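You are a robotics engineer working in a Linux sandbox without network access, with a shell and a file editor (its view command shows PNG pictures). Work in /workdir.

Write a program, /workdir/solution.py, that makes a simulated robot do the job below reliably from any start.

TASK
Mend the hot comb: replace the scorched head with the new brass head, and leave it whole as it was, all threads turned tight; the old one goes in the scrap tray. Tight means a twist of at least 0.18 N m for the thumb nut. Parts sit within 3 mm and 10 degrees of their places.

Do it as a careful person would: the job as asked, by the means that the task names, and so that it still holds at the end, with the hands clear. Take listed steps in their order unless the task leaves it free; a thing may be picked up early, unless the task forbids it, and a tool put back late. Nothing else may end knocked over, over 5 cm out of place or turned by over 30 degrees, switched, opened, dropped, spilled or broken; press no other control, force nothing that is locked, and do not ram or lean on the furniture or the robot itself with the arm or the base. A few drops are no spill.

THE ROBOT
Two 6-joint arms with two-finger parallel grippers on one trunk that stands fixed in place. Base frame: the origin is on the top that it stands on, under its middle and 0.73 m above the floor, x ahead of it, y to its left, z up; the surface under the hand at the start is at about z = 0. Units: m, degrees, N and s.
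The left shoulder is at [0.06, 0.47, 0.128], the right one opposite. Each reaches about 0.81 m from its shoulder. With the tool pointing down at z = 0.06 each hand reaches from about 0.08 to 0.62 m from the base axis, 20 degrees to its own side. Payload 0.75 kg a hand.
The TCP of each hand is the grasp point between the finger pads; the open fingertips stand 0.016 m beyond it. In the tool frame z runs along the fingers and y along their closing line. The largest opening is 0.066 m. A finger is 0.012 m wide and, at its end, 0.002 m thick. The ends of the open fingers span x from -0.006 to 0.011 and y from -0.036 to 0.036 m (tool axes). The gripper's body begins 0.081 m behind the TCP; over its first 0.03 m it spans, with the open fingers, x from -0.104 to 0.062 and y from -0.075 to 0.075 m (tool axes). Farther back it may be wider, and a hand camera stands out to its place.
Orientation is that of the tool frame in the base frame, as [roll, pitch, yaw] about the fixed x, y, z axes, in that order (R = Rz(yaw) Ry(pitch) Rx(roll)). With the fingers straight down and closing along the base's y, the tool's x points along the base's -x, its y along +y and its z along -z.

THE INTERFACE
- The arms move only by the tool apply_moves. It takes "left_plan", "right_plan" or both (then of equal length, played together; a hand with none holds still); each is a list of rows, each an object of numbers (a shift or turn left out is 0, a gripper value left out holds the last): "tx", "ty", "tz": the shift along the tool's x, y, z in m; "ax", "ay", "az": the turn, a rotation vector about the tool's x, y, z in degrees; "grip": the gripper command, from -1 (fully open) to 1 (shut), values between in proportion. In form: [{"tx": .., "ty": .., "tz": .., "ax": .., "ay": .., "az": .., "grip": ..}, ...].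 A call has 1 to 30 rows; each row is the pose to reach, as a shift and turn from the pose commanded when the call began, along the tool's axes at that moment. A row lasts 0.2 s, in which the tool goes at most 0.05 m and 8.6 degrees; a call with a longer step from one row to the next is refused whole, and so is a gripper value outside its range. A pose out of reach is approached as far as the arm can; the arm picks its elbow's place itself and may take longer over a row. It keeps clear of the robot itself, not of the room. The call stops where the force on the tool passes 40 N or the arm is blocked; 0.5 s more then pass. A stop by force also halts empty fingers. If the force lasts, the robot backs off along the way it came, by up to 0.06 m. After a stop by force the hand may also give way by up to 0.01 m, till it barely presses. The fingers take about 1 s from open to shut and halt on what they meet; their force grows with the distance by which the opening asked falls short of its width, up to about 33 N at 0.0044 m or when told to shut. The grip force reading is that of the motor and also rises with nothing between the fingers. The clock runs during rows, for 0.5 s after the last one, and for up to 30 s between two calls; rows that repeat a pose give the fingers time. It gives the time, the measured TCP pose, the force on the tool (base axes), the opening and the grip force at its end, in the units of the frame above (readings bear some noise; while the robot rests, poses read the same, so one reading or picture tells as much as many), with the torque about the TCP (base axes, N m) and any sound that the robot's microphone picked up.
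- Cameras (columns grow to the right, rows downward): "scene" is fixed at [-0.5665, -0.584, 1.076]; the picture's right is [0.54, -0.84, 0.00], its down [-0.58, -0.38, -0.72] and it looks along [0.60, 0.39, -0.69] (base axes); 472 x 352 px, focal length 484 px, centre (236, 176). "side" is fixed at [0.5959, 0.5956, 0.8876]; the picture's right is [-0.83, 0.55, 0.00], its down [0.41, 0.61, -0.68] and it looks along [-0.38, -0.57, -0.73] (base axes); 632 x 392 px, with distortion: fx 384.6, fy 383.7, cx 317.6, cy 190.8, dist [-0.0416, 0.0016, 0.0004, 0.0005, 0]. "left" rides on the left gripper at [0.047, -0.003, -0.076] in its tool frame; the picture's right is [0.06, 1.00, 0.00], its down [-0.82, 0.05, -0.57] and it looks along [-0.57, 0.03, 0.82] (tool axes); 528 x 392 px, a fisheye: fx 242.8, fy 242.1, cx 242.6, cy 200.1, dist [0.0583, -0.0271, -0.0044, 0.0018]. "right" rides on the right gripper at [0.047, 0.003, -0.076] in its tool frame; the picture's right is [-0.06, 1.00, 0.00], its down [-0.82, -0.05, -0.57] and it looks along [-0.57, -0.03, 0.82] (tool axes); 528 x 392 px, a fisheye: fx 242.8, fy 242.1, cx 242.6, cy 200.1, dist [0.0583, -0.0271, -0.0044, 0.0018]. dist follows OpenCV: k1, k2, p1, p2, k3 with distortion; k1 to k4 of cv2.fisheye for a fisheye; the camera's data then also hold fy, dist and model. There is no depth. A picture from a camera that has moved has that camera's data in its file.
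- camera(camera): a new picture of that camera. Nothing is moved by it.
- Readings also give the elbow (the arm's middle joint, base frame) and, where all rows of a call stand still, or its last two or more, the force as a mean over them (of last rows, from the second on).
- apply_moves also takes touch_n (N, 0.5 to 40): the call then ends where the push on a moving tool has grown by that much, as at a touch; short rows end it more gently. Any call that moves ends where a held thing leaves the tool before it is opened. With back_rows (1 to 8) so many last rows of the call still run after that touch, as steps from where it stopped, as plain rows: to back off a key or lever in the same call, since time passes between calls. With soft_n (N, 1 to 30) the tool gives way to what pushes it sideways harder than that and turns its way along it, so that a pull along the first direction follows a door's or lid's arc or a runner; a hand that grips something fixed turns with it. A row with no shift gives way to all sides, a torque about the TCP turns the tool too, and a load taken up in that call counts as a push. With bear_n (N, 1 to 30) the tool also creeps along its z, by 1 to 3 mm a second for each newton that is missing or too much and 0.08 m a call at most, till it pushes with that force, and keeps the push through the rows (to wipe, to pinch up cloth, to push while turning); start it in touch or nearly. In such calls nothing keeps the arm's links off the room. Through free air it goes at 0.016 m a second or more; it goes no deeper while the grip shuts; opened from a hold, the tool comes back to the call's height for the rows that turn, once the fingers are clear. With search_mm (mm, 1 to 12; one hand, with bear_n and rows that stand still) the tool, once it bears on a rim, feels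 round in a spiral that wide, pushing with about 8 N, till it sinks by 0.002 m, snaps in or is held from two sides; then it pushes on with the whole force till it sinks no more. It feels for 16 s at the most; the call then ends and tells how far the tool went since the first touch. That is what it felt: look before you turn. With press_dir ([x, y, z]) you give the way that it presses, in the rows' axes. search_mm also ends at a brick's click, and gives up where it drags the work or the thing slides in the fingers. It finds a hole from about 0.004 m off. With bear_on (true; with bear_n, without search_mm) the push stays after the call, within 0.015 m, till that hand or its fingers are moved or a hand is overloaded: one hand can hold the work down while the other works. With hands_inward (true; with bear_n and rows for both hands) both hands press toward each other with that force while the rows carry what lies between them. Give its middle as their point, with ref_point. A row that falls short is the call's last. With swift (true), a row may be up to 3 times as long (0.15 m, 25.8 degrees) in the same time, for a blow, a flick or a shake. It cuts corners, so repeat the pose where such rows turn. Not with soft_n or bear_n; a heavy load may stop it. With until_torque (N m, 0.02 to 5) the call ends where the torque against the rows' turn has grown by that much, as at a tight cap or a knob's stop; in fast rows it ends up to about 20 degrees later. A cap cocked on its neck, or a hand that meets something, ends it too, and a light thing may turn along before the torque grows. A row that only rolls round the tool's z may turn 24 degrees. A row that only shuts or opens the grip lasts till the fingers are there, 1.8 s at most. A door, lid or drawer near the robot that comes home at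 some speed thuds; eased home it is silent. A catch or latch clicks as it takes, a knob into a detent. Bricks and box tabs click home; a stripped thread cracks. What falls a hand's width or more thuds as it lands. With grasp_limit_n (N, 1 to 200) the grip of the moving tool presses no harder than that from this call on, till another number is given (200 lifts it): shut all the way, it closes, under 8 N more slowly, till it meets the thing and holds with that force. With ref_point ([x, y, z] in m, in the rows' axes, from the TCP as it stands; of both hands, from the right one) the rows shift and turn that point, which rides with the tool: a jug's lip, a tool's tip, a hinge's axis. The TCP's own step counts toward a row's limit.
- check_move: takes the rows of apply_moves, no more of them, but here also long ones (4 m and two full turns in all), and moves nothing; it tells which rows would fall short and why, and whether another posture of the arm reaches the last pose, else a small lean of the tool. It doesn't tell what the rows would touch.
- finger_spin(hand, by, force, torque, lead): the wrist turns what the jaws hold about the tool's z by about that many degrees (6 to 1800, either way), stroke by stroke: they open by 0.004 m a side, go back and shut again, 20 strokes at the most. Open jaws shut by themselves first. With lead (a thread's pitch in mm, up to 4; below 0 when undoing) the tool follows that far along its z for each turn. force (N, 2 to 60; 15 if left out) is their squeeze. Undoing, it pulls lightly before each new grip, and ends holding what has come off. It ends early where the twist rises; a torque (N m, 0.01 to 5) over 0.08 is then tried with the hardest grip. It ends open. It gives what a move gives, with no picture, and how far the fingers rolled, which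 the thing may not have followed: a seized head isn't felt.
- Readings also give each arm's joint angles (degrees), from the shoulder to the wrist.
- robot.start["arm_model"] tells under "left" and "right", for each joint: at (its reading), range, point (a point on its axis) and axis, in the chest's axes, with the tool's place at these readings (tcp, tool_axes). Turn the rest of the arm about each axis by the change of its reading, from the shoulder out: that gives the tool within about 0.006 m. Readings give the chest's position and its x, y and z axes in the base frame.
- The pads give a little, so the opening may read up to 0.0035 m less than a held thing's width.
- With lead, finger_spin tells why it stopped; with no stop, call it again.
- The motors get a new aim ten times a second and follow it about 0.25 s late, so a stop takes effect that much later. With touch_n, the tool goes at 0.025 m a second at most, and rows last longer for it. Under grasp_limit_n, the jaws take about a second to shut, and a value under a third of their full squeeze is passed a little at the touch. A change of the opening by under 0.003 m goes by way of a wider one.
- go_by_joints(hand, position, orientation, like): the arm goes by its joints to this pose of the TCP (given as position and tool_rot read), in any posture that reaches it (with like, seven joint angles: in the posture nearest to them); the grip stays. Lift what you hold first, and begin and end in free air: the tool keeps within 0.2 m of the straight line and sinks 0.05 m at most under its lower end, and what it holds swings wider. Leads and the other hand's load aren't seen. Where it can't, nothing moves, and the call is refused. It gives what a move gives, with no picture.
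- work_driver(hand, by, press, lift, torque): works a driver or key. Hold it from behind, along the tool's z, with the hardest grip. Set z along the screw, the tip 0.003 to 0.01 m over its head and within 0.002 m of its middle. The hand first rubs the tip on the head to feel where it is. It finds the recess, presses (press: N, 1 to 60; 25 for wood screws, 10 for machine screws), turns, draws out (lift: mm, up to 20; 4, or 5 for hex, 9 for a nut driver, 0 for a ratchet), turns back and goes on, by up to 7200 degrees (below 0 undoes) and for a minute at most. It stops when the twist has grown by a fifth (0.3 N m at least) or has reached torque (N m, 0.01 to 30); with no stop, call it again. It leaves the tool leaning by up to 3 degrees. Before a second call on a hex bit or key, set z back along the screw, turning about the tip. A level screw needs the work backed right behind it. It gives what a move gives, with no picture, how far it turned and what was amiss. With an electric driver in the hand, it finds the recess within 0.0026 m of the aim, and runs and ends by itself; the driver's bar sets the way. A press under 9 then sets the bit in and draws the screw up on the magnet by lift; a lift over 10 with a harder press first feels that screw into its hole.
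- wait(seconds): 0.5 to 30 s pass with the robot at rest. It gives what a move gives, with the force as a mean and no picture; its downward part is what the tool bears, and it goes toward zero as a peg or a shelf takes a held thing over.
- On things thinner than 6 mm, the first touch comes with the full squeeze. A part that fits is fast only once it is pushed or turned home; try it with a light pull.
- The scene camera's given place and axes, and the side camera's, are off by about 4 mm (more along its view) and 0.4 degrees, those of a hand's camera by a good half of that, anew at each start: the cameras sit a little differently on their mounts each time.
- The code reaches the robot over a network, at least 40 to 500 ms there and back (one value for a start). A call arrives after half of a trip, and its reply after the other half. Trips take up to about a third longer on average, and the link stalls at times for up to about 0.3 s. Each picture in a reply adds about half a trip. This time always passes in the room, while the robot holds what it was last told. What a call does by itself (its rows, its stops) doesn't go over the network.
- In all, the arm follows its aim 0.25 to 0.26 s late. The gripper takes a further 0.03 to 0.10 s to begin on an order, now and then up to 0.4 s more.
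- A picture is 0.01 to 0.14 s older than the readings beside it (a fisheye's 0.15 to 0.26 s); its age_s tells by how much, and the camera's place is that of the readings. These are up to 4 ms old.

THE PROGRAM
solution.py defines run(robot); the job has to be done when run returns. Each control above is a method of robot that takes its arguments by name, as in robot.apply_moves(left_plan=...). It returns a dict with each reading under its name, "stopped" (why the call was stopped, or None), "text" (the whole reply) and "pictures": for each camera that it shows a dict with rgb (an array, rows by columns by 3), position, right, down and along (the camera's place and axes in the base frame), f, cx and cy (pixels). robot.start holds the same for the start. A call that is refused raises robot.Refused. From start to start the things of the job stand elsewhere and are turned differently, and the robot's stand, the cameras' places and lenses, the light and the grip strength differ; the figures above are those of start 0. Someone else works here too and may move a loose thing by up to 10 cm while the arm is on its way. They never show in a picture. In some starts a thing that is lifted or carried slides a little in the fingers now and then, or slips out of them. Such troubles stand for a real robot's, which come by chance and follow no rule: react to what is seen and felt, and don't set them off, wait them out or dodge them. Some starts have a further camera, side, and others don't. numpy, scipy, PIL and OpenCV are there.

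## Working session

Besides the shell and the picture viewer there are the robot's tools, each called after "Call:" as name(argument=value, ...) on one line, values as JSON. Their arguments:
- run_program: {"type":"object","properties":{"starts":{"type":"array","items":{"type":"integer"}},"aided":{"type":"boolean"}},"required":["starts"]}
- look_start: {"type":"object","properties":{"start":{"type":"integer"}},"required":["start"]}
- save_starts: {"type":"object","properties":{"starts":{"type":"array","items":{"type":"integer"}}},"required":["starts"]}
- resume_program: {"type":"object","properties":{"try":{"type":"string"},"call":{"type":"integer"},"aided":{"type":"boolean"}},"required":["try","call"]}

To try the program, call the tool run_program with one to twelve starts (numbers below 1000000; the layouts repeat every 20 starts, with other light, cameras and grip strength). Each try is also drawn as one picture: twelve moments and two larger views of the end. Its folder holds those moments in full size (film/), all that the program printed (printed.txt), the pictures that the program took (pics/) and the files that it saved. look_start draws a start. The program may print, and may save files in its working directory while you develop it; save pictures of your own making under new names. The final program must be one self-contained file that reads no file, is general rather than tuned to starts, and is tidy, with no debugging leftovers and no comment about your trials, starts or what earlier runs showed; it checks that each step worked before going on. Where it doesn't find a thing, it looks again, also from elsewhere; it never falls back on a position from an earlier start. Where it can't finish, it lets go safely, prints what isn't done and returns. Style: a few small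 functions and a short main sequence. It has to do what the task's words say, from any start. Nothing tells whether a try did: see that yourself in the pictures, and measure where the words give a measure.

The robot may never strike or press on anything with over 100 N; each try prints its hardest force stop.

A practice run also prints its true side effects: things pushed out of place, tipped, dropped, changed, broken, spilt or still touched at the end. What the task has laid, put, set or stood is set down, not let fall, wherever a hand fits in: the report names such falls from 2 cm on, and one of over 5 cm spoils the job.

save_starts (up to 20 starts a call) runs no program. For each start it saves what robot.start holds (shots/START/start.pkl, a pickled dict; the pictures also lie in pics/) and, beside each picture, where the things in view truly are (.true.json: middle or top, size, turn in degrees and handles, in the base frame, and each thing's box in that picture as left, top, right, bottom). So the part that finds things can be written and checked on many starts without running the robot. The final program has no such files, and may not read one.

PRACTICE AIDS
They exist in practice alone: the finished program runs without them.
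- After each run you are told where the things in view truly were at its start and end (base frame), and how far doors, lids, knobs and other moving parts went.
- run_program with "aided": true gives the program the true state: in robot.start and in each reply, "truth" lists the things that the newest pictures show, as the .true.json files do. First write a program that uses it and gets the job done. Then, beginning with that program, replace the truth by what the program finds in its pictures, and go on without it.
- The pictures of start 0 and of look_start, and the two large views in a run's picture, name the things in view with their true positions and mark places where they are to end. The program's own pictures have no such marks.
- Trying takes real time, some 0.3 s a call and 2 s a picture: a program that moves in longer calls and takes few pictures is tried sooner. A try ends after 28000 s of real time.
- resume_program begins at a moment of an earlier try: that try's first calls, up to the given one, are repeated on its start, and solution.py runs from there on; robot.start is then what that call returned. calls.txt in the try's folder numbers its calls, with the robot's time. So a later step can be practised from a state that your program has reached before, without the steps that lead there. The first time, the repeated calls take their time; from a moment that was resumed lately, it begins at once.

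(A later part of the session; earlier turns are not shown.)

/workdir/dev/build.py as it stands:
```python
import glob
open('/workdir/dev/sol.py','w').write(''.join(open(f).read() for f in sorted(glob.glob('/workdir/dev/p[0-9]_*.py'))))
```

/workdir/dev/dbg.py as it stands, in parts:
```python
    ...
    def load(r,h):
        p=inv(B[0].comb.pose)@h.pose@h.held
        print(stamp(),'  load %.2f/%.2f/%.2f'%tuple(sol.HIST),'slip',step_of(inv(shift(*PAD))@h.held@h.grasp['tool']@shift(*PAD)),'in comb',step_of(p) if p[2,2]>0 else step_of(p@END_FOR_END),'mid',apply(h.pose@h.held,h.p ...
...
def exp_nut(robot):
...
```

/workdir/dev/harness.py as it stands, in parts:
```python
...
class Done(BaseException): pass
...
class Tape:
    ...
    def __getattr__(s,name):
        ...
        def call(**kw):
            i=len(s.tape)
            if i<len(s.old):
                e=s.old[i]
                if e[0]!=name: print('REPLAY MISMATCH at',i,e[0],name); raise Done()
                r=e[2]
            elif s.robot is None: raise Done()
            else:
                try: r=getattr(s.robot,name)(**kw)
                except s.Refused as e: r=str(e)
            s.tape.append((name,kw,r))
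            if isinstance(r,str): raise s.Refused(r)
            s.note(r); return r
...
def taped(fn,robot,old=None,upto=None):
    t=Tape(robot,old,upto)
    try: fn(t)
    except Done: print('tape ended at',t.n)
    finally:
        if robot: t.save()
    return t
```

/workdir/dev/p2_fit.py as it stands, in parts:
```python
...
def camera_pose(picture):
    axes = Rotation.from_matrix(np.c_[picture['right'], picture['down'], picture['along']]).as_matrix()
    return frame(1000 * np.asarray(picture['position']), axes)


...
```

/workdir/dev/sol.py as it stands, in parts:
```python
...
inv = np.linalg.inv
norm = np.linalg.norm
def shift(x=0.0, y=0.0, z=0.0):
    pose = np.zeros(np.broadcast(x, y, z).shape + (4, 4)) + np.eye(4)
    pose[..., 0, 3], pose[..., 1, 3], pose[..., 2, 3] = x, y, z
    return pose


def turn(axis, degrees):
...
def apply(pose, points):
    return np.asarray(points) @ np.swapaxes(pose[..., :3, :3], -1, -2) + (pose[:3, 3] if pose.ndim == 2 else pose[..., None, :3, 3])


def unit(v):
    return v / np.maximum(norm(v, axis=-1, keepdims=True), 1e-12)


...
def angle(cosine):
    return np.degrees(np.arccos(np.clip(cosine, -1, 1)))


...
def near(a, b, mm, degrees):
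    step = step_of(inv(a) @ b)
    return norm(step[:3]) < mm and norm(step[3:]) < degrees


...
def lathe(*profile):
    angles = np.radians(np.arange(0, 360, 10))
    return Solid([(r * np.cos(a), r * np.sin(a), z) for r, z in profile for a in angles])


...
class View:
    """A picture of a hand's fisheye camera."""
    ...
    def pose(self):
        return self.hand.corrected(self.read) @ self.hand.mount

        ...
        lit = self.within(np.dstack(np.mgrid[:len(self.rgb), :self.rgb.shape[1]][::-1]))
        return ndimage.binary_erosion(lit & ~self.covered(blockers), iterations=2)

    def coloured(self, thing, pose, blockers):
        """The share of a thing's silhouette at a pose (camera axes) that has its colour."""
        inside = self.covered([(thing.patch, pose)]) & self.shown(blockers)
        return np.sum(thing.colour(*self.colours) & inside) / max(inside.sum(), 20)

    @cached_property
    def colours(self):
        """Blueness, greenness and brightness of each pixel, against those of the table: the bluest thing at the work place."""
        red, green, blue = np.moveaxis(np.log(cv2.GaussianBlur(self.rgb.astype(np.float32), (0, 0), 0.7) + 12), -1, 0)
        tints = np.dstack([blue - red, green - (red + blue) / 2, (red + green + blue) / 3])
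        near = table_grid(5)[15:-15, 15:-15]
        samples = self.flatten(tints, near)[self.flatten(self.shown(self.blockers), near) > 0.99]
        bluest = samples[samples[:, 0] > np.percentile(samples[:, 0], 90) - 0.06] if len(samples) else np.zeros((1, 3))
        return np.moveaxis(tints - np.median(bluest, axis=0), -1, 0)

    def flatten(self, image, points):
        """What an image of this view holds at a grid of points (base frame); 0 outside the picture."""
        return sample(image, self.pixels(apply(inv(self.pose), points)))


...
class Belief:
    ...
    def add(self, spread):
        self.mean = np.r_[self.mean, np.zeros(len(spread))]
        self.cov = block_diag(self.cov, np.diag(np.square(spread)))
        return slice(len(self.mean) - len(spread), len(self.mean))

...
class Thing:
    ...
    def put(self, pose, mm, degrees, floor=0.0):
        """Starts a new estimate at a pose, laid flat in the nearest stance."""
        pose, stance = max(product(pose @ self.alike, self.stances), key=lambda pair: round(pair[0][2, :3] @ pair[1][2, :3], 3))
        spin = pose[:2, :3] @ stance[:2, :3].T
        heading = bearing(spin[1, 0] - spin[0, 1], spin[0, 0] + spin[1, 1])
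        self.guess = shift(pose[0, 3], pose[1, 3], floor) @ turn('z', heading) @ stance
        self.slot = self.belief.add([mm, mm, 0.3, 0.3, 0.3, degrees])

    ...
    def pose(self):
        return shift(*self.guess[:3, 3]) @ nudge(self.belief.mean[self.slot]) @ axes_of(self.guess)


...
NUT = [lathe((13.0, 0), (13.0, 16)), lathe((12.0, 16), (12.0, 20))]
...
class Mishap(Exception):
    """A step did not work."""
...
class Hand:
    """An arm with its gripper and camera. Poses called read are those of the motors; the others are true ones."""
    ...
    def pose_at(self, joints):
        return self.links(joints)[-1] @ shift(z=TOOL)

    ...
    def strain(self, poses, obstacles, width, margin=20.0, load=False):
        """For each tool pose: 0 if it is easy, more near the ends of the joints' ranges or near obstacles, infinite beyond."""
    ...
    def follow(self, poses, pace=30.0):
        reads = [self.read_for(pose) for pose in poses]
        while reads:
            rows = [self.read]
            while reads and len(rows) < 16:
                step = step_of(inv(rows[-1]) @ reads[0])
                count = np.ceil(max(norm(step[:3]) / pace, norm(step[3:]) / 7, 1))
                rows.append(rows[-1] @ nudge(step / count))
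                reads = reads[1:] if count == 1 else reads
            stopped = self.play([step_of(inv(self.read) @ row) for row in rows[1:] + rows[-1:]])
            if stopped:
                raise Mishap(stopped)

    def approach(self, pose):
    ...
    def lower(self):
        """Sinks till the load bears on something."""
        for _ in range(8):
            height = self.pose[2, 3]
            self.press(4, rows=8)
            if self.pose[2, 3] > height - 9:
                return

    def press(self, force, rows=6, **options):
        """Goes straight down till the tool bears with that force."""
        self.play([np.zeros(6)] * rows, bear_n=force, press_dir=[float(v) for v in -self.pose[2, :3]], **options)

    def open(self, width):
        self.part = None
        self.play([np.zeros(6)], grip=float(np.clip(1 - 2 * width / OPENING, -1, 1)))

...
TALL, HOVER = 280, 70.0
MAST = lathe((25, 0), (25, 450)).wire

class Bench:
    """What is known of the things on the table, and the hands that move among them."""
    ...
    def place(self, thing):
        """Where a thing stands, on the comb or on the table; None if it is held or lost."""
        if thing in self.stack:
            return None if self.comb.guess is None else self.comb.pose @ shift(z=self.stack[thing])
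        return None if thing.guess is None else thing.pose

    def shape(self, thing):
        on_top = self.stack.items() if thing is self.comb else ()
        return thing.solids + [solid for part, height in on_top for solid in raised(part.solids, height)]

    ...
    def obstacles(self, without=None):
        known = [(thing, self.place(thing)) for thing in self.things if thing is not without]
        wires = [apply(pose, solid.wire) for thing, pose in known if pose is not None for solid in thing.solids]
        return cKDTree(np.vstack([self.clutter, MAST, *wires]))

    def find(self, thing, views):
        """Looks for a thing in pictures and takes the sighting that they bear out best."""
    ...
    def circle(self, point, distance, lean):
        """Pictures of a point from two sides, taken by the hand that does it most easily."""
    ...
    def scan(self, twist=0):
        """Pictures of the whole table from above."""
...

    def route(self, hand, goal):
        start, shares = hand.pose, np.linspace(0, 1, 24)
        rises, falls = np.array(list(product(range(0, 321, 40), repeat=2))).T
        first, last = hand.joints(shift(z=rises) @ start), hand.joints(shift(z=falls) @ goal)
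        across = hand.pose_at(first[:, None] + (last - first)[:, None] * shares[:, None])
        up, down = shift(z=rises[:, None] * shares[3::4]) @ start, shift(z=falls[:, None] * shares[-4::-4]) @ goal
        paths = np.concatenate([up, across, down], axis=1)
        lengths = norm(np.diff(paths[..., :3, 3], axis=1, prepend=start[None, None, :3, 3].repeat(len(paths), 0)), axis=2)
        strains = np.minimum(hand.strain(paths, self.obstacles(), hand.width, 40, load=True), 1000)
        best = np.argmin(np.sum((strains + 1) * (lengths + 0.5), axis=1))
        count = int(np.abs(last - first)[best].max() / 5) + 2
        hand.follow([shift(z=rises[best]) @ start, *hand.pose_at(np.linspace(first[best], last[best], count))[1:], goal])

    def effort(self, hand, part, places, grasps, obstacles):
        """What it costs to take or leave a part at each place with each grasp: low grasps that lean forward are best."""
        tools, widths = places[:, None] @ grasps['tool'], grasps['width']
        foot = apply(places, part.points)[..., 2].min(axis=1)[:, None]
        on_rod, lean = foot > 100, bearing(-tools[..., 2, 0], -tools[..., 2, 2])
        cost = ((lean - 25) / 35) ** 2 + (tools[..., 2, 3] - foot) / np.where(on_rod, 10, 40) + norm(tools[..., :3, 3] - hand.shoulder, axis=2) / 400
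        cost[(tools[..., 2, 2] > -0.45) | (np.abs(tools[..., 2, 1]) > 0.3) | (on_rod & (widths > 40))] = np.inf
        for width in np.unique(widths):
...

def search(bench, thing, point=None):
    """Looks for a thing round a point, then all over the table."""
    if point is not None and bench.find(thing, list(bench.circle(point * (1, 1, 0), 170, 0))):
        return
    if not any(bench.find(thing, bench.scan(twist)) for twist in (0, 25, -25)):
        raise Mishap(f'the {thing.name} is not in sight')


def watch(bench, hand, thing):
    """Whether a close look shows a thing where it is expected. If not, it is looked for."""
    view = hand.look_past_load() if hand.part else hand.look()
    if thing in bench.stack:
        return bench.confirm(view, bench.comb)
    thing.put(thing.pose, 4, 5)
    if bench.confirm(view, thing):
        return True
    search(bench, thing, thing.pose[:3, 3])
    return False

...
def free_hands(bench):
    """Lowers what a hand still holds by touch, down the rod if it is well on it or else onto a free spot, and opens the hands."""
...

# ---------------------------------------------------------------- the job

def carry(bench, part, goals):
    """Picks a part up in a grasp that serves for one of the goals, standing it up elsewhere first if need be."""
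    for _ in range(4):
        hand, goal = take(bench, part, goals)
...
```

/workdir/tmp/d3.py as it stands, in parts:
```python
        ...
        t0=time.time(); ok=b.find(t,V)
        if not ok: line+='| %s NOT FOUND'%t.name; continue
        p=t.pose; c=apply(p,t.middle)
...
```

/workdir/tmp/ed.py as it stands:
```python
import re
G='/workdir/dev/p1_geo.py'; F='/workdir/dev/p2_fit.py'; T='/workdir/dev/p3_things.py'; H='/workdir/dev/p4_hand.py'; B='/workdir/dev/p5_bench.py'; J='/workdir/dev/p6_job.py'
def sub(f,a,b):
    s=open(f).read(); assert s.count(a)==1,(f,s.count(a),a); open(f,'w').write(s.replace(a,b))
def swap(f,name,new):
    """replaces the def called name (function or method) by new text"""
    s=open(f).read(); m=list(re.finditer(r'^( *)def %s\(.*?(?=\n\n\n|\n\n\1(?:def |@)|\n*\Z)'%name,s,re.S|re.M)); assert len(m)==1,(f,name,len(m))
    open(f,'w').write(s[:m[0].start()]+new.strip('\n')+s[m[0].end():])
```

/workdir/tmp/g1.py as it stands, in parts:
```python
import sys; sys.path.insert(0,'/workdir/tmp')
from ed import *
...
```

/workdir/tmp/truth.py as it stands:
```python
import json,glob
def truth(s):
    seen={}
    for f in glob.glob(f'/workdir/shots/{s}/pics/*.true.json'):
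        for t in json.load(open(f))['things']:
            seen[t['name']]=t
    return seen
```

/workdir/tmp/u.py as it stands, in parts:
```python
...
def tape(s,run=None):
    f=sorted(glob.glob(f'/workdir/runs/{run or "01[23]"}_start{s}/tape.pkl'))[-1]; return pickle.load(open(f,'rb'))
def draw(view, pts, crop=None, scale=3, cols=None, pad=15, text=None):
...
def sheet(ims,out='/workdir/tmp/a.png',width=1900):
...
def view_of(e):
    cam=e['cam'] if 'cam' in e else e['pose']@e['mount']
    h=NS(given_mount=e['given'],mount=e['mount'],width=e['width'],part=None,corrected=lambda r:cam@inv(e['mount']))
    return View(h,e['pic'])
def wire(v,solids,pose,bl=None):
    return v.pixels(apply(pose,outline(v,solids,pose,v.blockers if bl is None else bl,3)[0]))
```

```bash
cd /workdir; grep camera runs/019_start84/calls.txt | tail -n 3; n=$(grep camera runs/019_start84/calls.txt | tail -n 1 | cut -d' ' -f1); sed -n "$((n-6)),$((n+14))p" runs/019_start84/calls.txt | tr '\n' ';'; echo; ls runs/019_start84/pics | tail -n 6; ls runs/019_start84/film; for s in 81 87 93; do echo == $s; grep -E "TO|PIC|MISHAP|see thumb|load" runs/019_start$s/log.txt | cut -c1-175 | tail -n 14; done
```

```text
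252 509.4 s camera
255 517.5 s camera
260 531.9 s camera
254 517.5 s apply_moves;255 517.5 s camera;256 521.8 s apply_moves;257 525.6 s apply_moves;258 529.3 s apply_moves;259 531.9 s apply_moves;260 531.9 s camera;261 537.8 s apply_moves;262 540.8 s apply_moves;263 541.6 s apply_moves;264 542.3 s apply_moves;265 543.1 s apply_moves;266 543.9 s apply_moves;267 544.6 s apply_moves;268 545.4 s apply_moves;269 546.2 s apply_moves;270 546.9 s apply_moves;271 547.7 s apply_moves;272 548.5 s apply_moves;273 549.2 s apply_moves;274 550.0 s apply_moves;
290_left.json
290_left.png
293_left.json
293_left.png
298_left.json
298_left.png
00_0s.png
01_362s.png
02_1053s.png
03_2401s.png
04_3623s.png
05_5465s.png
06_7436s.png
07_10652s.png
08_12425s.png
09_15256s.png
10_17795s.png
11_21749s.png
== 81
[242]   see thumb nut 0.64 |x| 0.3 at [ 340.6 -277.9    0. ] yaw 89.7 dhand [ 0.5 -0.7  0.3  0.1 -0.  -0.4]
[246] PIC stance0 170 {'name': 'thumb nut', 'centre': [0.35, -0.271, 0.01], 'size': [0.027, 0.027, 0.02], 'yaw': 68.0, 'tilt': 0, 'foot_top_z': [0.0, 0.02], 'at': 246}
[249] PIC stance0 170 {'name': 'thumb nut', 'centre': [0.35, -0.271, 0.01], 'size': [0.027, 0.027, 0.02], 'yaw': 68.0, 'tilt': 0, 'foot_top_z': [0.0, 0.02], 'at': 249}
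[252] PIC stance0 70 {'name': 'thumb nut', 'centre': [0.29, -0.336, 0.01], 'size': [0.027, 0.027, 0.02], 'yaw': 64.0, 'tilt': 0, 'foot_top_z': [0.0, 0.02], 'at': 252}
[256] PIC stance0 70 {'name': 'thumb nut', 'centre': [0.29, -0.336, 0.01], 'size': [0.027, 0.027, 0.02], 'yaw': 64.0, 'tilt': 0, 'foot_top_z': [0.0, 0.02], 'at': 256}
     opt 2.6TO 0 2.640894214244164
[258]   see thumb nut 0.00 |x| 0.0 at [ 340.6 -277.9    0. ] yaw 89.7 dhand [ 0.  0. -0.  0. -0. -0.]
[266]   see thumb nut 0.61 |x| 0.3 at [ 283.  -339.2   -0. ] yaw 136.3 dhand [-0.1  1.3 -0.3  0.1  0.1  0.2]
[269]   see thumb nut 0.60 |x| 0.5 at [ 282.8 -339.1   -0. ] yaw 136.2 dhand [ 0.   0.2 -0.  -0.   0.2 -0.2]
[277]   load 0.62/0.62/0.62 slip [ 1.4  0.1 -1.8  0.2  0.8 -1.1] in comb [ 261.1  196.5   30.8    0.8   -0.6 -122.9] mid [ 278.9 -341.7   39.1] truth [ 286 -337   39] y64.0 t1
[284] PIC dropped 170 {'name': 'thumb nut', 'centre': [0.161, -0.351, 0.01], 'size': [0.027, 0.027, 0.02], 'yaw': 78.0, 'tilt': 0, 'foot_top_z': [0.0, 0.02], 'at': 284}
[287] PIC dropped 170 {'name': 'thumb nut', 'centre': [0.161, -0.351, 0.01], 'size': [0.027, 0.027, 0.02], 'yaw': 78.0, 'tilt': 0, 'foot_top_z': [0.0, 0.02], 'at': 287}
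[290] PIC dropped 70 {'name': 'thumb nut', 'centre': [0.161, -0.351, 0.01], 'size': [0.027, 0.027, 0.02], 'yaw': 78.0, 'tilt': 0, 'foot_top_z': [0.0, 0.02], 'at': 290}
[296] PIC dropped 70 {'name': 'thumb nut', 'centre': [0.161, -0.351, 0.01], 'size': [0.027, 0.027, 0.02], 'yaw': 78.0, 'tilt': 0, 'foot_top_z': [0.0, 0.02], 'at': 296}
== 87
[225]   load 0.67/0.69/0.69 slip [-0.7 -0.1  0.2 -0.2 -0.9  0. ] in comb [ -86.7 -109.    31.7    1.7   -1.5   -4.1] mid [161.5  20.5  43.1] truth [153  23  43] y-175.0 t2
[234]   see thumb nut 0.63 |x| 0.6 at [159.8  17.2   0. ] yaw -105.3 dhand [ 1.4 -0.7  1.2 -0.2 -0.2  0. ]
[239] PIC stance0 170 {'name': 'thumb nut', 'centre': [0.151, 0.019, 0.01], 'size': [0.027, 0.027, 0.02], 'yaw': -175.0, 'tilt': 0, 'foot_top_z': [0.0, 0.02], 'at': 239}
[242] PIC stance0 170 {'name': 'thumb nut', 'centre': [0.151, 0.019, 0.01], 'size': [0.027, 0.027, 0.02], 'yaw': -175.0, 'tilt': 0, 'foot_top_z': [0.0, 0.02], 'at': 242}
[245] PIC stance0 70 {'name': 'thumb nut', 'centre': [0.151, 0.019, 0.01], 'size': [0.027, 0.027, 0.02], 'yaw': -175.0, 'tilt': 0, 'foot_top_z': [0.0, 0.02], 'at': 245}
[249] PIC stance0 70 {'name': 'thumb nut', 'centre': [0.151, 0.019, 0.01], 'size': [0.027, 0.027, 0.02], 'yaw': -175.0, 'tilt': 0, 'foot_top_z': [0.0, 0.02], 'at': 249}
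     opt 3.3TO 0 3.255717724444452
[251]   see thumb nut 0.55 |x| 0.8 at [158.7  17.4  -0. ] yaw -105.7 dhand [-1.5 -2.8 -2.2 -0.2  0.4 -0.4]
[254]   see thumb nut 0.51 |x| 0.6 at [158.9  17.6  -0. ] yaw -105.5 dhand [-0.3  0.1 -0.2 -0.   0.   0.1]
[262]   load 0.49/0.50/0.46 slip [ 2.1  0.1  2.1 -0.2 -0.5  0.5] in comb [ -86.9 -113.    27.2    0.3    0.5   -3.9] mid [157.7  21.1  38.5] truth [149  23  40] y-174.0 t1
[267] PIC dropped 170 {'name': 'thumb nut', 'centre': [0.122, 0.221, 0.01], 'size': [0.027, 0.027, 0.02], 'yaw': -142.0, 'tilt': 0, 'foot_top_z': [0.0, 0.02], 'at': 267}
[270] PIC dropped 170 {'name': 'thumb nut', 'centre': [0.122, 0.221, 0.01], 'size': [0.027, 0.027, 0.02], 'yaw': -142.0, 'tilt': 0, 'foot_top_z': [0.0, 0.02], 'at': 270}
[274] PIC dropped 70 {'name': 'thumb nut', 'centre': [0.122, 0.221, 0.01], 'size': [0.027, 0.027, 0.02], 'yaw': -142.0, 'tilt': 0, 'foot_top_z': [0.0, 0.02], 'at': 274}
[280] PIC dropped 70 {'name': 'thumb nut', 'centre': [0.122, 0.221, 0.01], 'size': [0.027, 0.027, 0.02], 'yaw': -142.0, 'tilt': 0, 'foot_top_z': [0.0, 0.02], 'at': 280}
== 93
[173]   see thumb nut 0.77 |x| 0.5 at [ 280.5 -401.7   20. ] yaw 90.5 dhand [-0.2  0.1 -0.4 -0.1 -0.2 -0.4]
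[181]   load 0.83/0.84/0.84 slip [-0.5 -0.  -1.2 -0.6  1.8 -1.4] in comb [ 220.   139.   -21.3   -2.8   -0.3 -168.3] mid [ 274.9 -400.6   39.9] truth [ 271 -399   40] y158.0 t
[185]   load 0.66/0.70/0.71 slip [-0.7 -0.  -2.2 -0.8 -0.8 -2.2] in comb [ 117.7 -119.3   43.8  -75.2   61.3   77.9] mid [  49.3 -251.3   44.1] truth [  47 -250   45] y-91.0 t
[194]   see thumb nut 0.85 |x| 0.4 at [  39. -249.   13.] yaw 43.7 dhand [ 0.1  0.4 -1.4  1.2  0.   0.1]
[196] PIC stance1 170 {'name': 'thumb nut', 'centre': [0.046, -0.248, 0.013], 'size': [0.027, 0.027, 0.02], 'yaw': -92.0, 'tilt': 89, 'foot_top_z': [-0.005, 0.03], 'at': 196}
[199] PIC stance1 170 {'name': 'thumb nut', 'centre': [0.046, -0.248, 0.013], 'size': [0.027, 0.027, 0.02], 'yaw': -92.0, 'tilt': 89, 'foot_top_z': [-0.005, 0.03], 'at': 199}
[202] PIC stance1 70 {'name': 'thumb nut', 'centre': [0.046, -0.248, 0.013], 'size': [0.027, 0.027, 0.02], 'yaw': -92.0, 'tilt': 89, 'foot_top_z': [-0.005, 0.03], 'at': 202}
[208] PIC stance1 70 {'name': 'thumb nut', 'centre': [0.046, -0.248, 0.013], 'size': [0.027, 0.027, 0.02], 'yaw': -92.0, 'tilt': 89, 'foot_top_z': [-0.005, 0.03], 'at': 208}
     opt 118.6TO 0 118.57545516189121
[213]   see thumb nut 0.67 |x| 0.3 at [  38.9 -249.    13. ] yaw -3.2 dhand [ 0.1 -0.   0.1  1.3 -0.1 -0. ]
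[216]   see thumb nut 0.70 |x| 0.7 at [  38.9 -248.9   13. ] yaw -3.8 dhand [ 0.4  0.  -0.   0.2 -0.  -0. ]
[224]   load 0.63/0.63/0.63 slip [ 2.5 -0.1 -0.9 -0.2  0.8  0.5] in comb [ 120.8 -119.8   40.7  -74.9   63.8   73.8] mid [  48.4 -254.9   40.6] truth [  45 -252   42] y-93.0 t
[230]   load 0.65/0.61/0.61 slip [ 2.4  0.  -0.6 -0.1  0.3  1.6] in comb [ 251.3  149.7   31.1    0.7   -1.8 -170.1] mid [ 280.1 -431.3   40.2] truth [ 275 -429   40] y22.0 t1
[231] MISHAP ('stopped in row 2 (right hand): the force on the tool passed its limit at 48 N (the readings are from after the stop); the commanded pose is now the measured one
```

View /workdir/runs/019_start84/film.png

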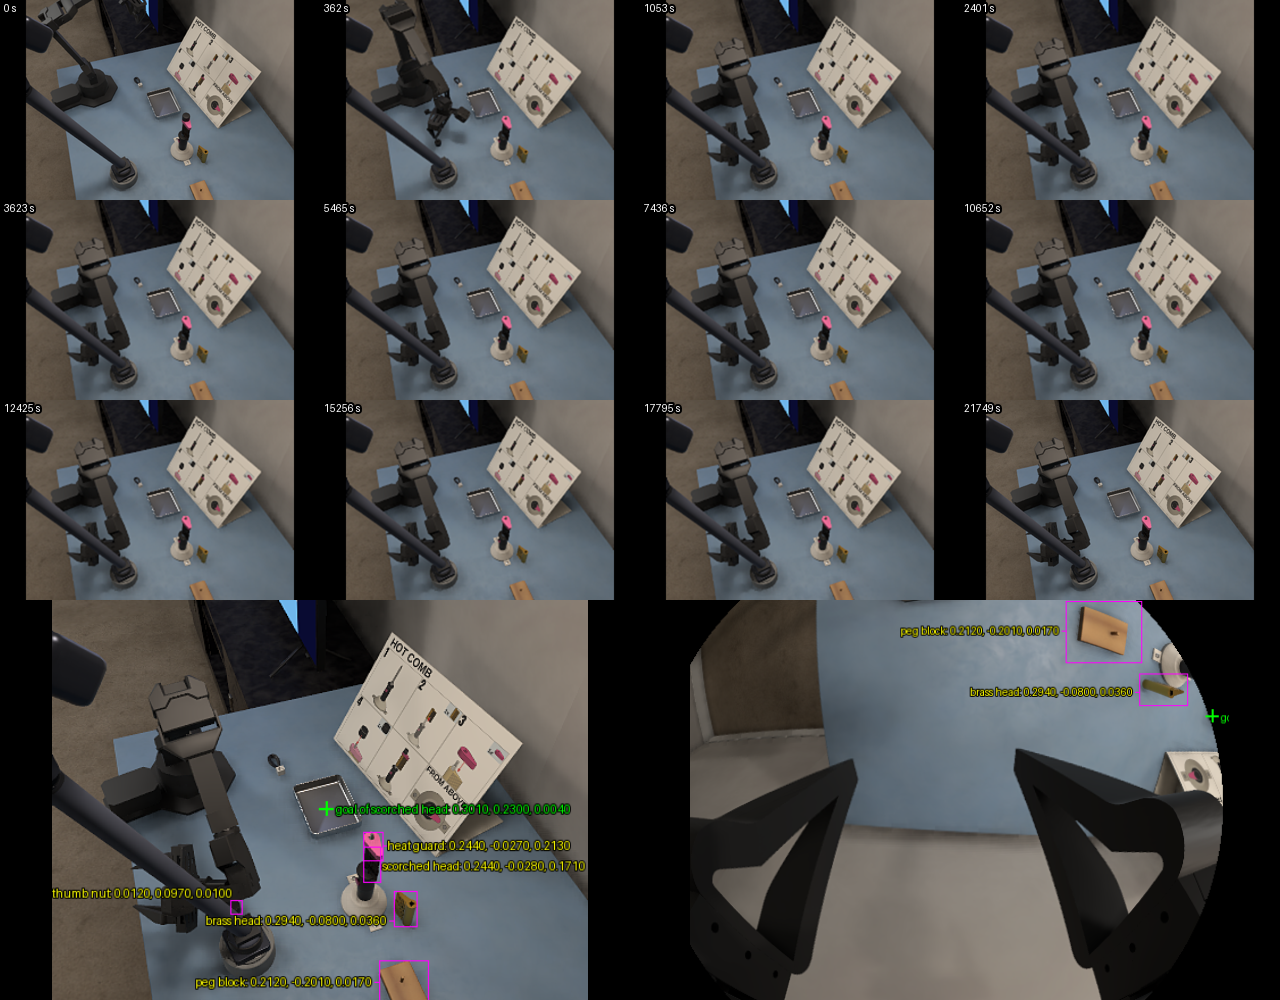

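```bash
cd /workdir; python - <<'E'
import sys; sys.path.insert(0,'/workdir/tmp')
from ed import *
sub('/workdir/dev/harness.py',"            elif s.robot is None: raise Done()\n","            elif s.robot is None or i>800: raise Done()\n")
sub(H,"""            if stopped:
                raise Mishap(stopped)
""","""            if stopped or not near(self.read, rows[-1], 50, 20):
                raise Mishap(stopped or f'the {self.side} arm fell short of its way')
""")
E
python dev/build.py; grep -n "while " dev/sol.py
cat > solution.py <<'E'
import numpy as np
from scipy.spatial.transform import Rotation as R
def show(tag,r): print(tag,'\n'.join(l for l in r['text'].split('\n') if not l.startswith(('right','chest')))[:900])
def run(robot):
    r=robot.start; show('START',r)
    A=R.from_euler('xyz',r['left_tool_rot'],degrees=True).as_matrix()
    def rows(v,n): return [dict(zip(('tx','ty','tz'),map(float,A.T@np.array(v)*k/n))) for k in range(1,n+1)]
    for v in ((.1,0,0),(-.1,0,0),(0,.1,0),(0,-.1,0),(0,0,.1),(0,0,-.05)):
        print(v,robot.check_move(left_plan=rows(v,4))['text'][:420])
    show('UP',robot.apply_moves(left_plan=rows((0,0,.1),4)))
    try: show('JOINTS',robot.go_by_joints(hand='left',position=[.3,.47,.325],orientation=[180,0,180]))
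    except robot.Refused as e: print('refused',e)
E
```

```text
303:        while len(best) < count and scores.max() > -np.inf:
654:        while reads:
656:            while reads and len(rows) < 16:
1055:    while heights[-1] > part.uncaught:
1143:    """Turns on in small steps as far as the wrist can, while the twist grows. Returns whether it became ample."""
1237:    while steps and insist(bench, *steps[0][1:]):
```

Call:
resume_program(try="019_start84", call=263, aided=true)

```text
start 84: the program ran to its end; ended at 545 s after 8 calls; force stops 0; side effects: none; picture: runs/020_start84/film.png
truly, at the start (base frame, m): brass head middle [0.294, -0.08, 0.036], turned 100.0 degrees; heat guard middle [0.244, -0.027, 0.213], turned -100.0 degrees; thumb nut middle [0.246, -0.015, 0.229], turned -100.0 degrees; scorched head middle [0.244, -0.028, 0.171], turned -100.0 degrees; scrap top [0.301, 0.23, 0.004], turned -100.0 degrees; black hair swatch middle [0.262, 0.41, 0.009], turned 176.0 degrees; scrap tray middle [0.301, 0.23, 0.013], turned -100.0 degrees; leaflet middle [0.529, 0.211, 0.133], turned -89.0 degrees; peg block middle [0.212, -0.201, 0.017], turned -100.0 degrees
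truly, at the end (base frame, m): brass head middle [0.294, -0.08, 0.036], turned 100.0 degrees; heat guard middle [0.244, -0.027, 0.213], turned -100.0 degrees; thumb nut middle [0.012, 0.097, 0.01], turned -112.0 degrees; scorched head middle [0.244, -0.028, 0.171], turned -100.0 degrees; scrap top [0.301, 0.23, 0.004], turned -100.0 degrees; black hair swatch middle [0.262, 0.41, 0.009], turned 176.0 degrees; scrap tray middle [0.301, 0.23, 0.013], turned -100.0 degrees; leaflet middle [0.529, 0.211, 0.133], turned -89.0 degrees; peg block middle [0.212, -0.201, 0.017], turned -100.0 degrees
START time: 541.6
left_position: [-0.1163, 0.1502, 0.1505]
left_tool_rot: [-97.7, 46.9, 51.8]
left_force: [-0.5, 7.4, 1.4]
left_moment: [-0.08, -0.21, 0.09]
left_grip_width: 0.066
left_gripper_force: 0.2
left_joint angles: [91.2, 28.9, 0.0, 101.1, 64.6, 109.8, -93.2]
left_elbow: [0.056, 0.273, 0.362]
left hand out of reach, approached as far as the arm can: row 1 (row 1: the arm would meet the robot's body; short by 0.007 m and 7.0 degrees)
left joints allow a turn about the tool's z of: [80.0, 0.0]
(0.1, 0, 0) left hand would fall short: row 1, 2, 3, 4 (row 1: the arm would meet the robot's body; short by 0.025 m and 0.0 degrees; another posture of the arm reaches the last pose)
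(-0.1, 0, 0) left hand would fall short: row 3, 4 (row 3: the arm would meet the robot's body; short by 0.021 m and 0.0 degrees; no clear posture reaches the last pose from here; it does with the tool turned by [6.0, 8.0, -11.0] degrees about the base axes)
(0, 0.1, 0) every row is in reach
(0, -0.1, 0) left hand would fall short: row 1, 2, 3, 4 (row 1: the arm would meet the robot's body; short by 0.025 m and 0.0 degrees; no clear posture reaches the last pose from here)
(0, 0, 0.1) left hand would fall short: row 1, 2, 3, 4 (row 1: the arm would meet the robot's body; short by 0.024 m and 0.0 degrees; no clear posture reaches the last pose from here; it does with the tool turned by [-8.0, -13.0, 1.0] degrees about the base axes)
(0, 0, -0.05) every row is in reach
UP time: 542.6
left_position: [-0.1162, 0.1501, 0.1507]
left_tool_rot: [-97.6, 46.9, 51.8]
left_force: [-0.4, 6.2, 0.8]
left_moment: [-0.11, -0.21, 0.06]
left_grip_width: 0.066
left_gripper_force: 0.0
left_joint angles: [91.2, 28.9, 0.0, 101.0, 64.6, 109.9, -93.2]
left_elbow: [0.056, 0.273, 0.362]
left hand out of reach, approached as far as the arm can: row 1 (row 1: the arm would meet the robot's body; short by 0.024 m and 0.0 degrees)
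left joints allow a turn about the tool's z of: [80.0, 0.0]
JOINTS time: 545.4
left_position: [0.3012, 0.4687, 0.3178]
left_tool_rot: [-179.7, -1.7, 179.9]
left_force: [1.3, 0.4, -1.9]
left_moment: [-0.02, 0.0, -0.02]
left_grip_width: 0.066
left_gripper_force: 0.1
left_joint angles: [0.1, -18.8, 0.0, 92.1, 0.3, 108.4, 0.0]
left_elbow: [0.02, 0.47, 0.431]
```

```bash
cd /workdir; cat > tmp/f3.py <<'E'
from u import *
ims=[]
for s in (0,4):
    st=pickle.load(open(f'/workdir/shots/{s}/start.pkl','rb'))
    for cam in ('scene','side'):
        if cam not in st['pictures']: continue
        p=st['pictures'][cam]; C=camera_pose(p); rgb=np.ascontiguousarray(p['rgb'],np.uint8)
        def px(P):
            q=apply(inv(C),P); q=q[q[:,2]>50]; return q[:,:2]/q[:,2:]*p['f']+[p['cx'],p['cy']]
        z=np.arange(0,601,20.)
        ims.append(draw(rgb,[px(np.c_[-k*z,0*z,z]) for k in (0,0.2,0.4,0.6)],(0,0,rgb.shape[1],rgb.shape[0]),1.3,text=f'{s} {cam} {p["position"]}'))
        ims[-1]=ims[-1].copy()
        for k,c in zip((0,0.2,0.4,0.6),[(0,255,0),(255,0,0),(255,255,0),(0,255,255)]):
            for x,y in px(np.c_[-k*z,0*z,z]): cv2.circle(ims[-1],(int(x*1.3),int(y*1.3)),2,c,-1)
sheet(ims,width=1500)
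E
cd tmp; python f3.py
```

```text
(no output)
```

View /workdir/tmp/a.png

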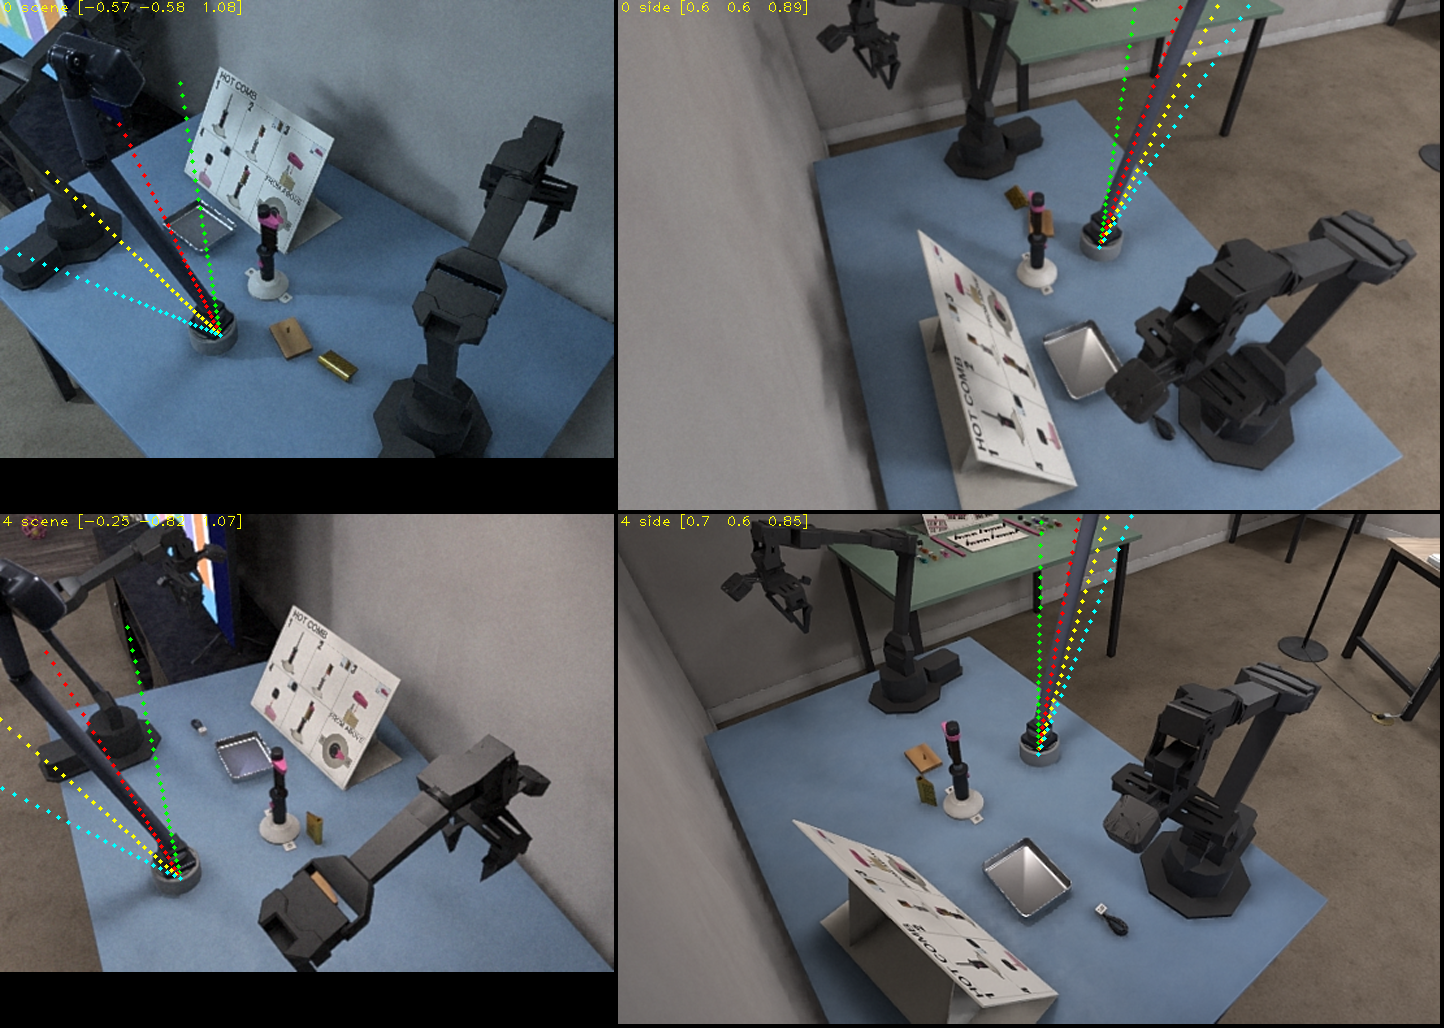

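```bash
cd /workdir; cat > tmp/grab2.py <<'E'
# replays exp_nut, saves every picture in which the nut is in view, with the truth
import sys,pickle,io,contextlib
sys.path.insert(0,'/workdir/old/019')
import sol, dbg, harness, numpy as np
from sol import inv
s=sys.argv[1]; rec=[]; T=[]; B=[]
f=sol.Hand.look
def look(h):
    v=f(h); t=T[0]; b=B[0]; tr=t.truth.get('thumb nut')
    if b.nut not in b.stack and not h.part and tr and tr['at']==t.n:
        rec.append(dict(n=t.n,start=int(s),cam=v.pose,mount=h.mount,given=h.given_mount,width=h.width,pic=list(t.tape[t.n][2]['pictures'].values())[0],truth=tr,nut=b.place(b.nut),comb=b.comb.pose,side=h.side))
    return v
sol.Hand.look=look
i=sol.Bench.__init__
def init(b,r): i(b,r); B.append(b)
sol.Bench.__init__=init
def main(t): T.append(t); dbg.exp_nut(t)
try:
    with contextlib.redirect_stdout(io.StringIO()): harness.taped(main,None,f'/workdir/runs/019_start{s}/tape.pkl')
except Exception as e: print(str(e)[:60])
pickle.dump(rec,open(f'/workdir/runs/019_start{s}/nut.pkl','wb')); print(s,len(rec),T[0].n)
E
time (python tmp/grab2.py 81 & python tmp/grab2.py 87; wait; python tmp/grab2.py 93)
cat > tmp/f1.py <<'E'
from u import *
ims=[]
for f in sorted(glob.glob('/workdir/runs/019*/nut.pkl')):
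  for e in pickle.load(open(f,'rb')):
    if e['truth']['tilt']<30 or e['nut'] is None: continue
    v=view_of(e); p=wire(v,NUT,inv(e['cam'])@e['nut'])
    if len(p)==0: continue
    x0,y0=np.maximum(p.min(0)-8,0).astype(int); x1,y1=(p.max(0)+8).astype(int)
    im=draw(v,[],(x0,y0,min(x1,528),min(y1,392)),180,text=f"{e['start']}/{e['n']} t{e['truth']['tilt']}")
    ims.append((255*(im/255.)**0.6).astype(np.uint8))
print(len(ims)); sheet(ims[:44])
E
cd tmp; python f1.py
```

```text
81 36 296
87 33 280
stopped in row 2 (right hand): the force on the tool passed 
93 21 231
63
real	2m22.354s
user	3m33.805s
sys	0m1.650s
```

View /workdir/tmp/a.png

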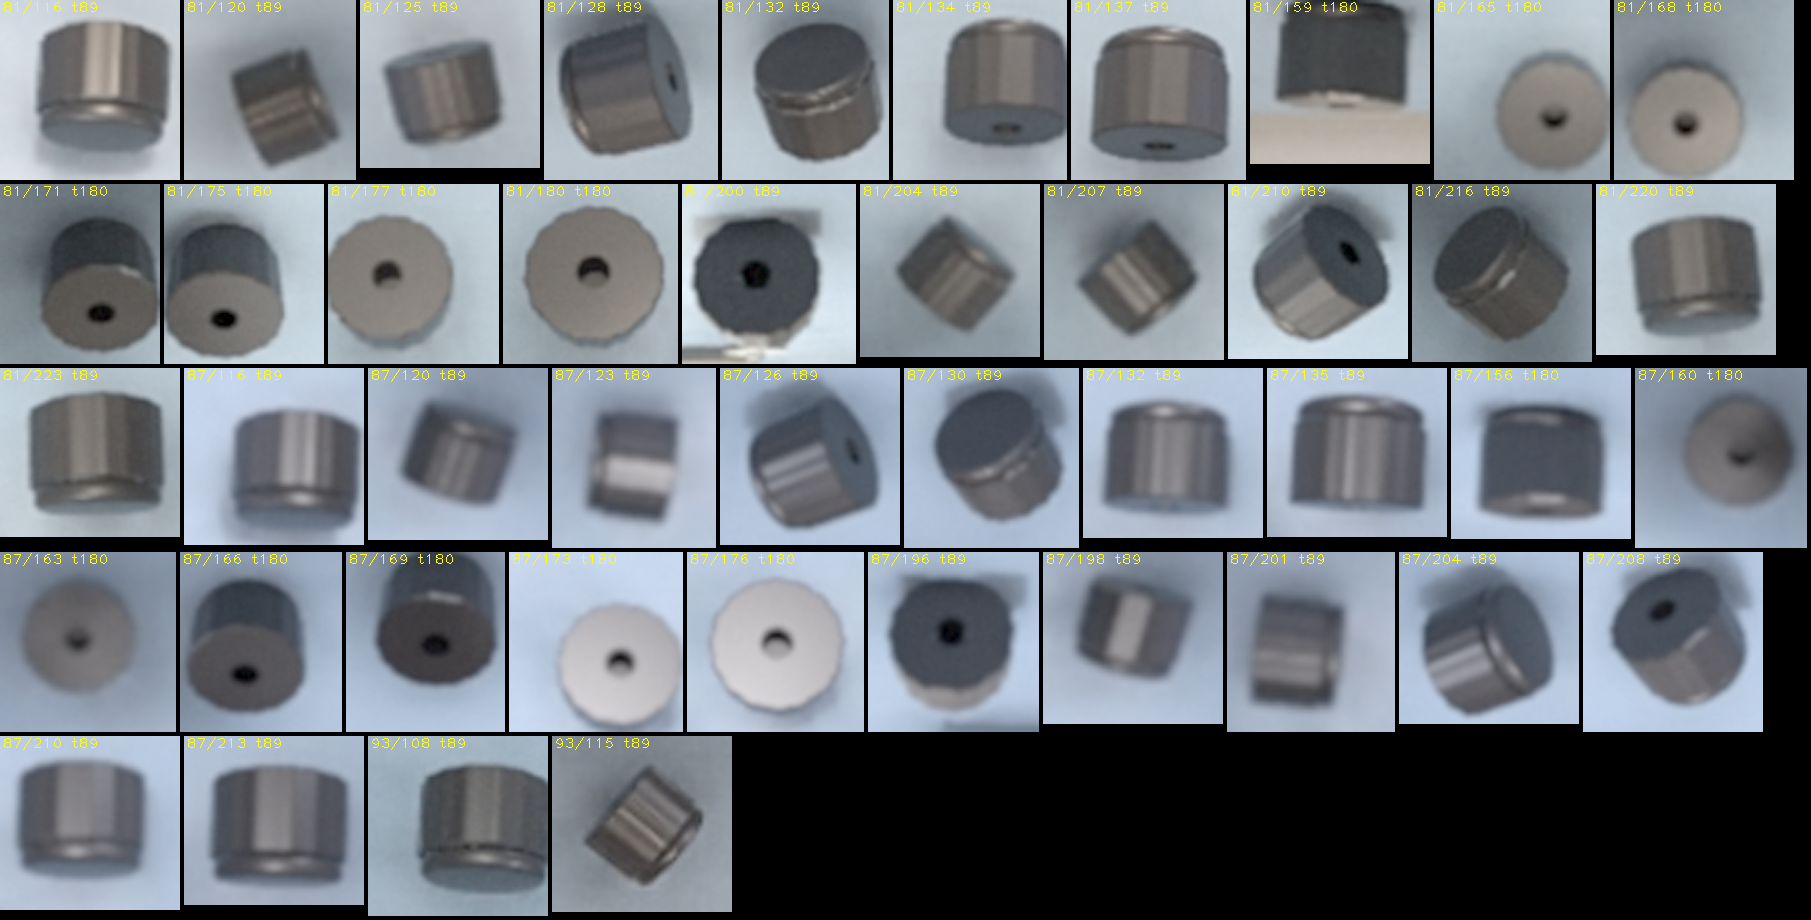

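```bash
cd /workdir; cat > tmp/g2.py <<'E'
import sys; sys.path.insert(0,'/workdir/tmp')
from ed import *
sub(B,"MAST = lathe((25, 0), (25, 450)).wire","CLIMBS = (0, 40, 80, 130, 190, 250, 320)\nMAST = apply(turn('y', -15), lathe((35, 0), (35, 600)).wire[::2])")
swap(B,'route','''
    def route(self, hand, goal):
        """Goes up, across by the joints (swinging forward round the mast if need be) and down, by the least strained way."""
        start, shares = hand.pose, np.linspace(0, 1, 24)
        rises, falls, swings = np.array(list(product(CLIMBS, CLIMBS, (0, 25, 50)))).T
        first, last = hand.joints(shift(z=rises) @ start), hand.joints(shift(z=falls) @ goal)

        def across(shares):
            joints = first[:, None] + (last - first)[:, None] * shares[:, None]
            joints[..., 0] += hand.sign * swings[:, None] * np.sin(np.pi * shares)
            return hand.pose_at(joints)

        up, down = shift(z=rises[:, None] * shares[3::4]) @ start, shift(z=falls[:, None] * shares[-4::-4]) @ goal
        paths = np.concatenate([up, across(shares), down], axis=1)
        lengths = norm(np.diff(paths[..., :3, 3], axis=1, prepend=start[None, None, :3, 3].repeat(len(paths), 0)), axis=2)
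        strains = np.minimum(hand.strain(paths, self.obstacles(), hand.width, 40, load=True), 1000)
        best = np.argmin(np.sum((strains + 1) * (lengths + 0.5), axis=1) + 4 * swings)
        count = int((np.abs(last - first)[best].max() + 2 * swings[best]) / 5) + 2
        hand.follow([shift(z=rises[best]) @ start, *across(np.linspace(0, 1, count))[best, 1:], goal])
''')
sub(F,"""    @cached_property
    def colours(self):""","""    def holed(self, face):
        \"\"\"Whether the middle of a round face (base frame) is clearly darker than the rest of it.\"\"\"
        rings = apply(face @ turn('z', np.arange(0, 360, 15)), [(r, 0, 0) for r in (1, 2, 3, 7, 8, 9)])
        light = self.flatten(self.image.mean(axis=2), rings)
        return np.percentile(light[:, :3], 5) < 0.85 * np.percentile(light[:, 3:], 25)

    @cached_property
    def colours(self):""")
swap(J,'search','''
def search(bench, thing, point=None):
    """Looks for a thing round a point, then all over the table."""
    if point is None or not bench.find(thing, list(bench.circle(point * (1, 1, 0), 170, 0))):
        if not any(bench.find(thing, bench.scan(twist)) for twist in (0, 25, -25)):
            raise Mishap(f'the {thing.name} is not in sight')
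    if thing is bench.nut:
        tell_ends(bench, thing, list(bench.circle(apply(thing.pose, thing.middle), 70, 25)))


def tell_ends(bench, nut, views):
    """Finds from close pictures which end of the nut has the hole."""
    if not bench.find(nut, views):
        raise Mishap('the thumb nut could not be made out')
    ends = [nut.pose, nut.pose @ shift(z=2 * nut.middle[2]) @ turn('x', 180)]
    view, end = min(product(views, (0, 1)), key=lambda pair: unit((inv(ends[pair[1]]) @ pair[0].pose)[:3, 3])[2])
    nut.put(ends[end if view.holed(ends[end]) else 1 - end], 4, 5)
''')
sub(J,"""    for _ in range(8):
        try:
            free_hands(bench)
            step(bench, *parts)
            return True
        except Mishap as mishap:
            print(f'Trying again: {mishap}.')
    return False
""","""    for tries in range(8):
        try:
            free_hands(bench)
            step(bench, *parts)
            return True
        except Mishap as mishap:
            print(f'Setback: {mishap}.')
        if tries and max(hand.reading['time'] for hand in bench.hands) > PATIENCE:
            break
    return False
""")
sub(J,"# ---------------------------------------------------------------- the job\n","# ---------------------------------------------------------------- the job\n\nPATIENCE = 1500  # s, after which a step that fails twice is given up\n\n")
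E
python tmp/g2.py; python dev/build.py
cat > tmp/f4.py <<'E'
from u import *
import sol,time
class Rb: pass
def mk(s):
    r=Rb(); r.start=pickle.load(open(f'/workdir/shots/{s%20}/start.pkl','rb')); return r
for s in sys.argv[1:]:
    s=int(s); E=pickle.load(open(f'/workdir/runs/019_start{s}/nut.pkl','rb')); byn={e['n']:e for e in E}
    P=[(int(l.split(']')[0][1:]),l.split()[2],l.split()[3]) for l in open(f'/workdir/runs/019_start{s}/log.txt') if ' PIC ' in l]
    for k in range(0,len(P),4):
        es=[byn.get(p[0]) for p in P[k:k+4]]
        if None in es: print(s,P[k],'missing'); continue
        b=Bench(mk(s)); b.comb.put(es[0]['comb'],1,1); b.stack.pop(b.nut); vs=[]
        for e in es:
            h=[h for h in b.hands if h.side==e['side']][0]; h.mount,h.given_mount=e['mount'],e['given']
            v=View(h,e['pic']); v.read=e['cam']@inv(e['mount']); v.width=e['width']; vs.append(v)
        h.slot=b.belief.add([0.15]*12+[0.1]*2+[1]*3+[0.3]*3+[0.1]*3)
        t0=time.time(); out=[]
        tilt=lambda:'t%.0f %s'%(angle(b.nut.pose[2,2]),apply(b.nut.pose,b.nut.middle).round())
        ok=b.find(b.nut,vs[:2]); out.append(tilt() if ok else 'NOT FOUND')
        try:
            tell_ends(b,b.nut,vs[2:]); out.append(tilt())
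            if es[3]['nut'] is not None: out.append('axis dot %.2f'%(b.nut.pose[:3,2]@es[3]['nut'][:3,2]))
        except Mishap as m: out.append(str(m))
        print(s,P[k][:2],'truth t',es[2]['truth']['tilt'],1000*np.array(es[2]['truth']['centre']),out,'%.0fs'%(time.time()-t0))
E
cd tmp; (timeout 500 python f4.py 81 93 & timeout 500 python f4.py 87; wait) 2>&1 | cut -c1-220
```

```text
87 (120, 'stance1') truth t 89 [117. 136.  13.] ['t0 [461. -18.  10.]', 't90 [122. 140.  13.]', 'axis dot 1.00'] 5s
87 (160, 'stance2') truth t 180 [152.  19.  10.] ['t0 [156.  20.  10.]', 'the thumb nut could not be made out'] 4s
87 (198, 'stance1') truth t 89 [105. 137.  13.] ['t90 [106. 137.  13.]', 't90 [109. 135.  13.]', 'axis dot 1.00'] 4s
87 (239, 'stance0') truth t 0 [151.  19.  10.] ['t0 [157.  18.  10.]', 'the thumb nut could not be made out'] 4s
87 (267, 'dropped') truth t 0 [122. 221.  10.] ['t0 [127. 222.  10.]', 'the thumb nut could not be made out'] 3s
81 (120, 'stance1') truth t 89 [ 13. 174.  13.] ['t90 [  4. 178.  13.]', 't90 [  3. 176.  13.]', 'axis dot 1.00'] 5s
81 (165, 'stance2') truth t 180 [ 349. -156.   10.] ['t180 [ 343. -156.   10.]', 'the thumb nut could not be made out'] 4s
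81 (204, 'stance1') truth t 89 [ 252. -236.   13.] ['t90 [ 247. -243.   13.]', 't90 [ 244. -241.   13.]', 'axis dot 1.00'] 5s
81 (246, 'stance0') truth t 0 [ 290. -336.   10.] ['t0 [ 344. -274.   10.]', 'the thumb nut could not be made out'] 3s
81 (284, 'dropped') truth t 0 [ 161. -351.   10.] ['t0 [ 153. -355.   10.]', 't90 [ 153. -354.   13.]'] 4s
93 (115, 'stance1') truth t 89 [  12. -181.   13.] ['t90 [  13. -183.   13.]', 't90 [  13. -182.   13.]', 'axis dot 1.00'] 5s
93 (156, 'stance2') truth t 180 [ 278. -399.   10.] ['t0 [ 280. -401.   10.]', 'the thumb nut could not be made out'] 4s
93 (196, 'stance1') truth t 89 [  46. -248.   13.] ['t90 [  49. -250.   13.]', 'the thumb nut could not be made out'] 3s
```

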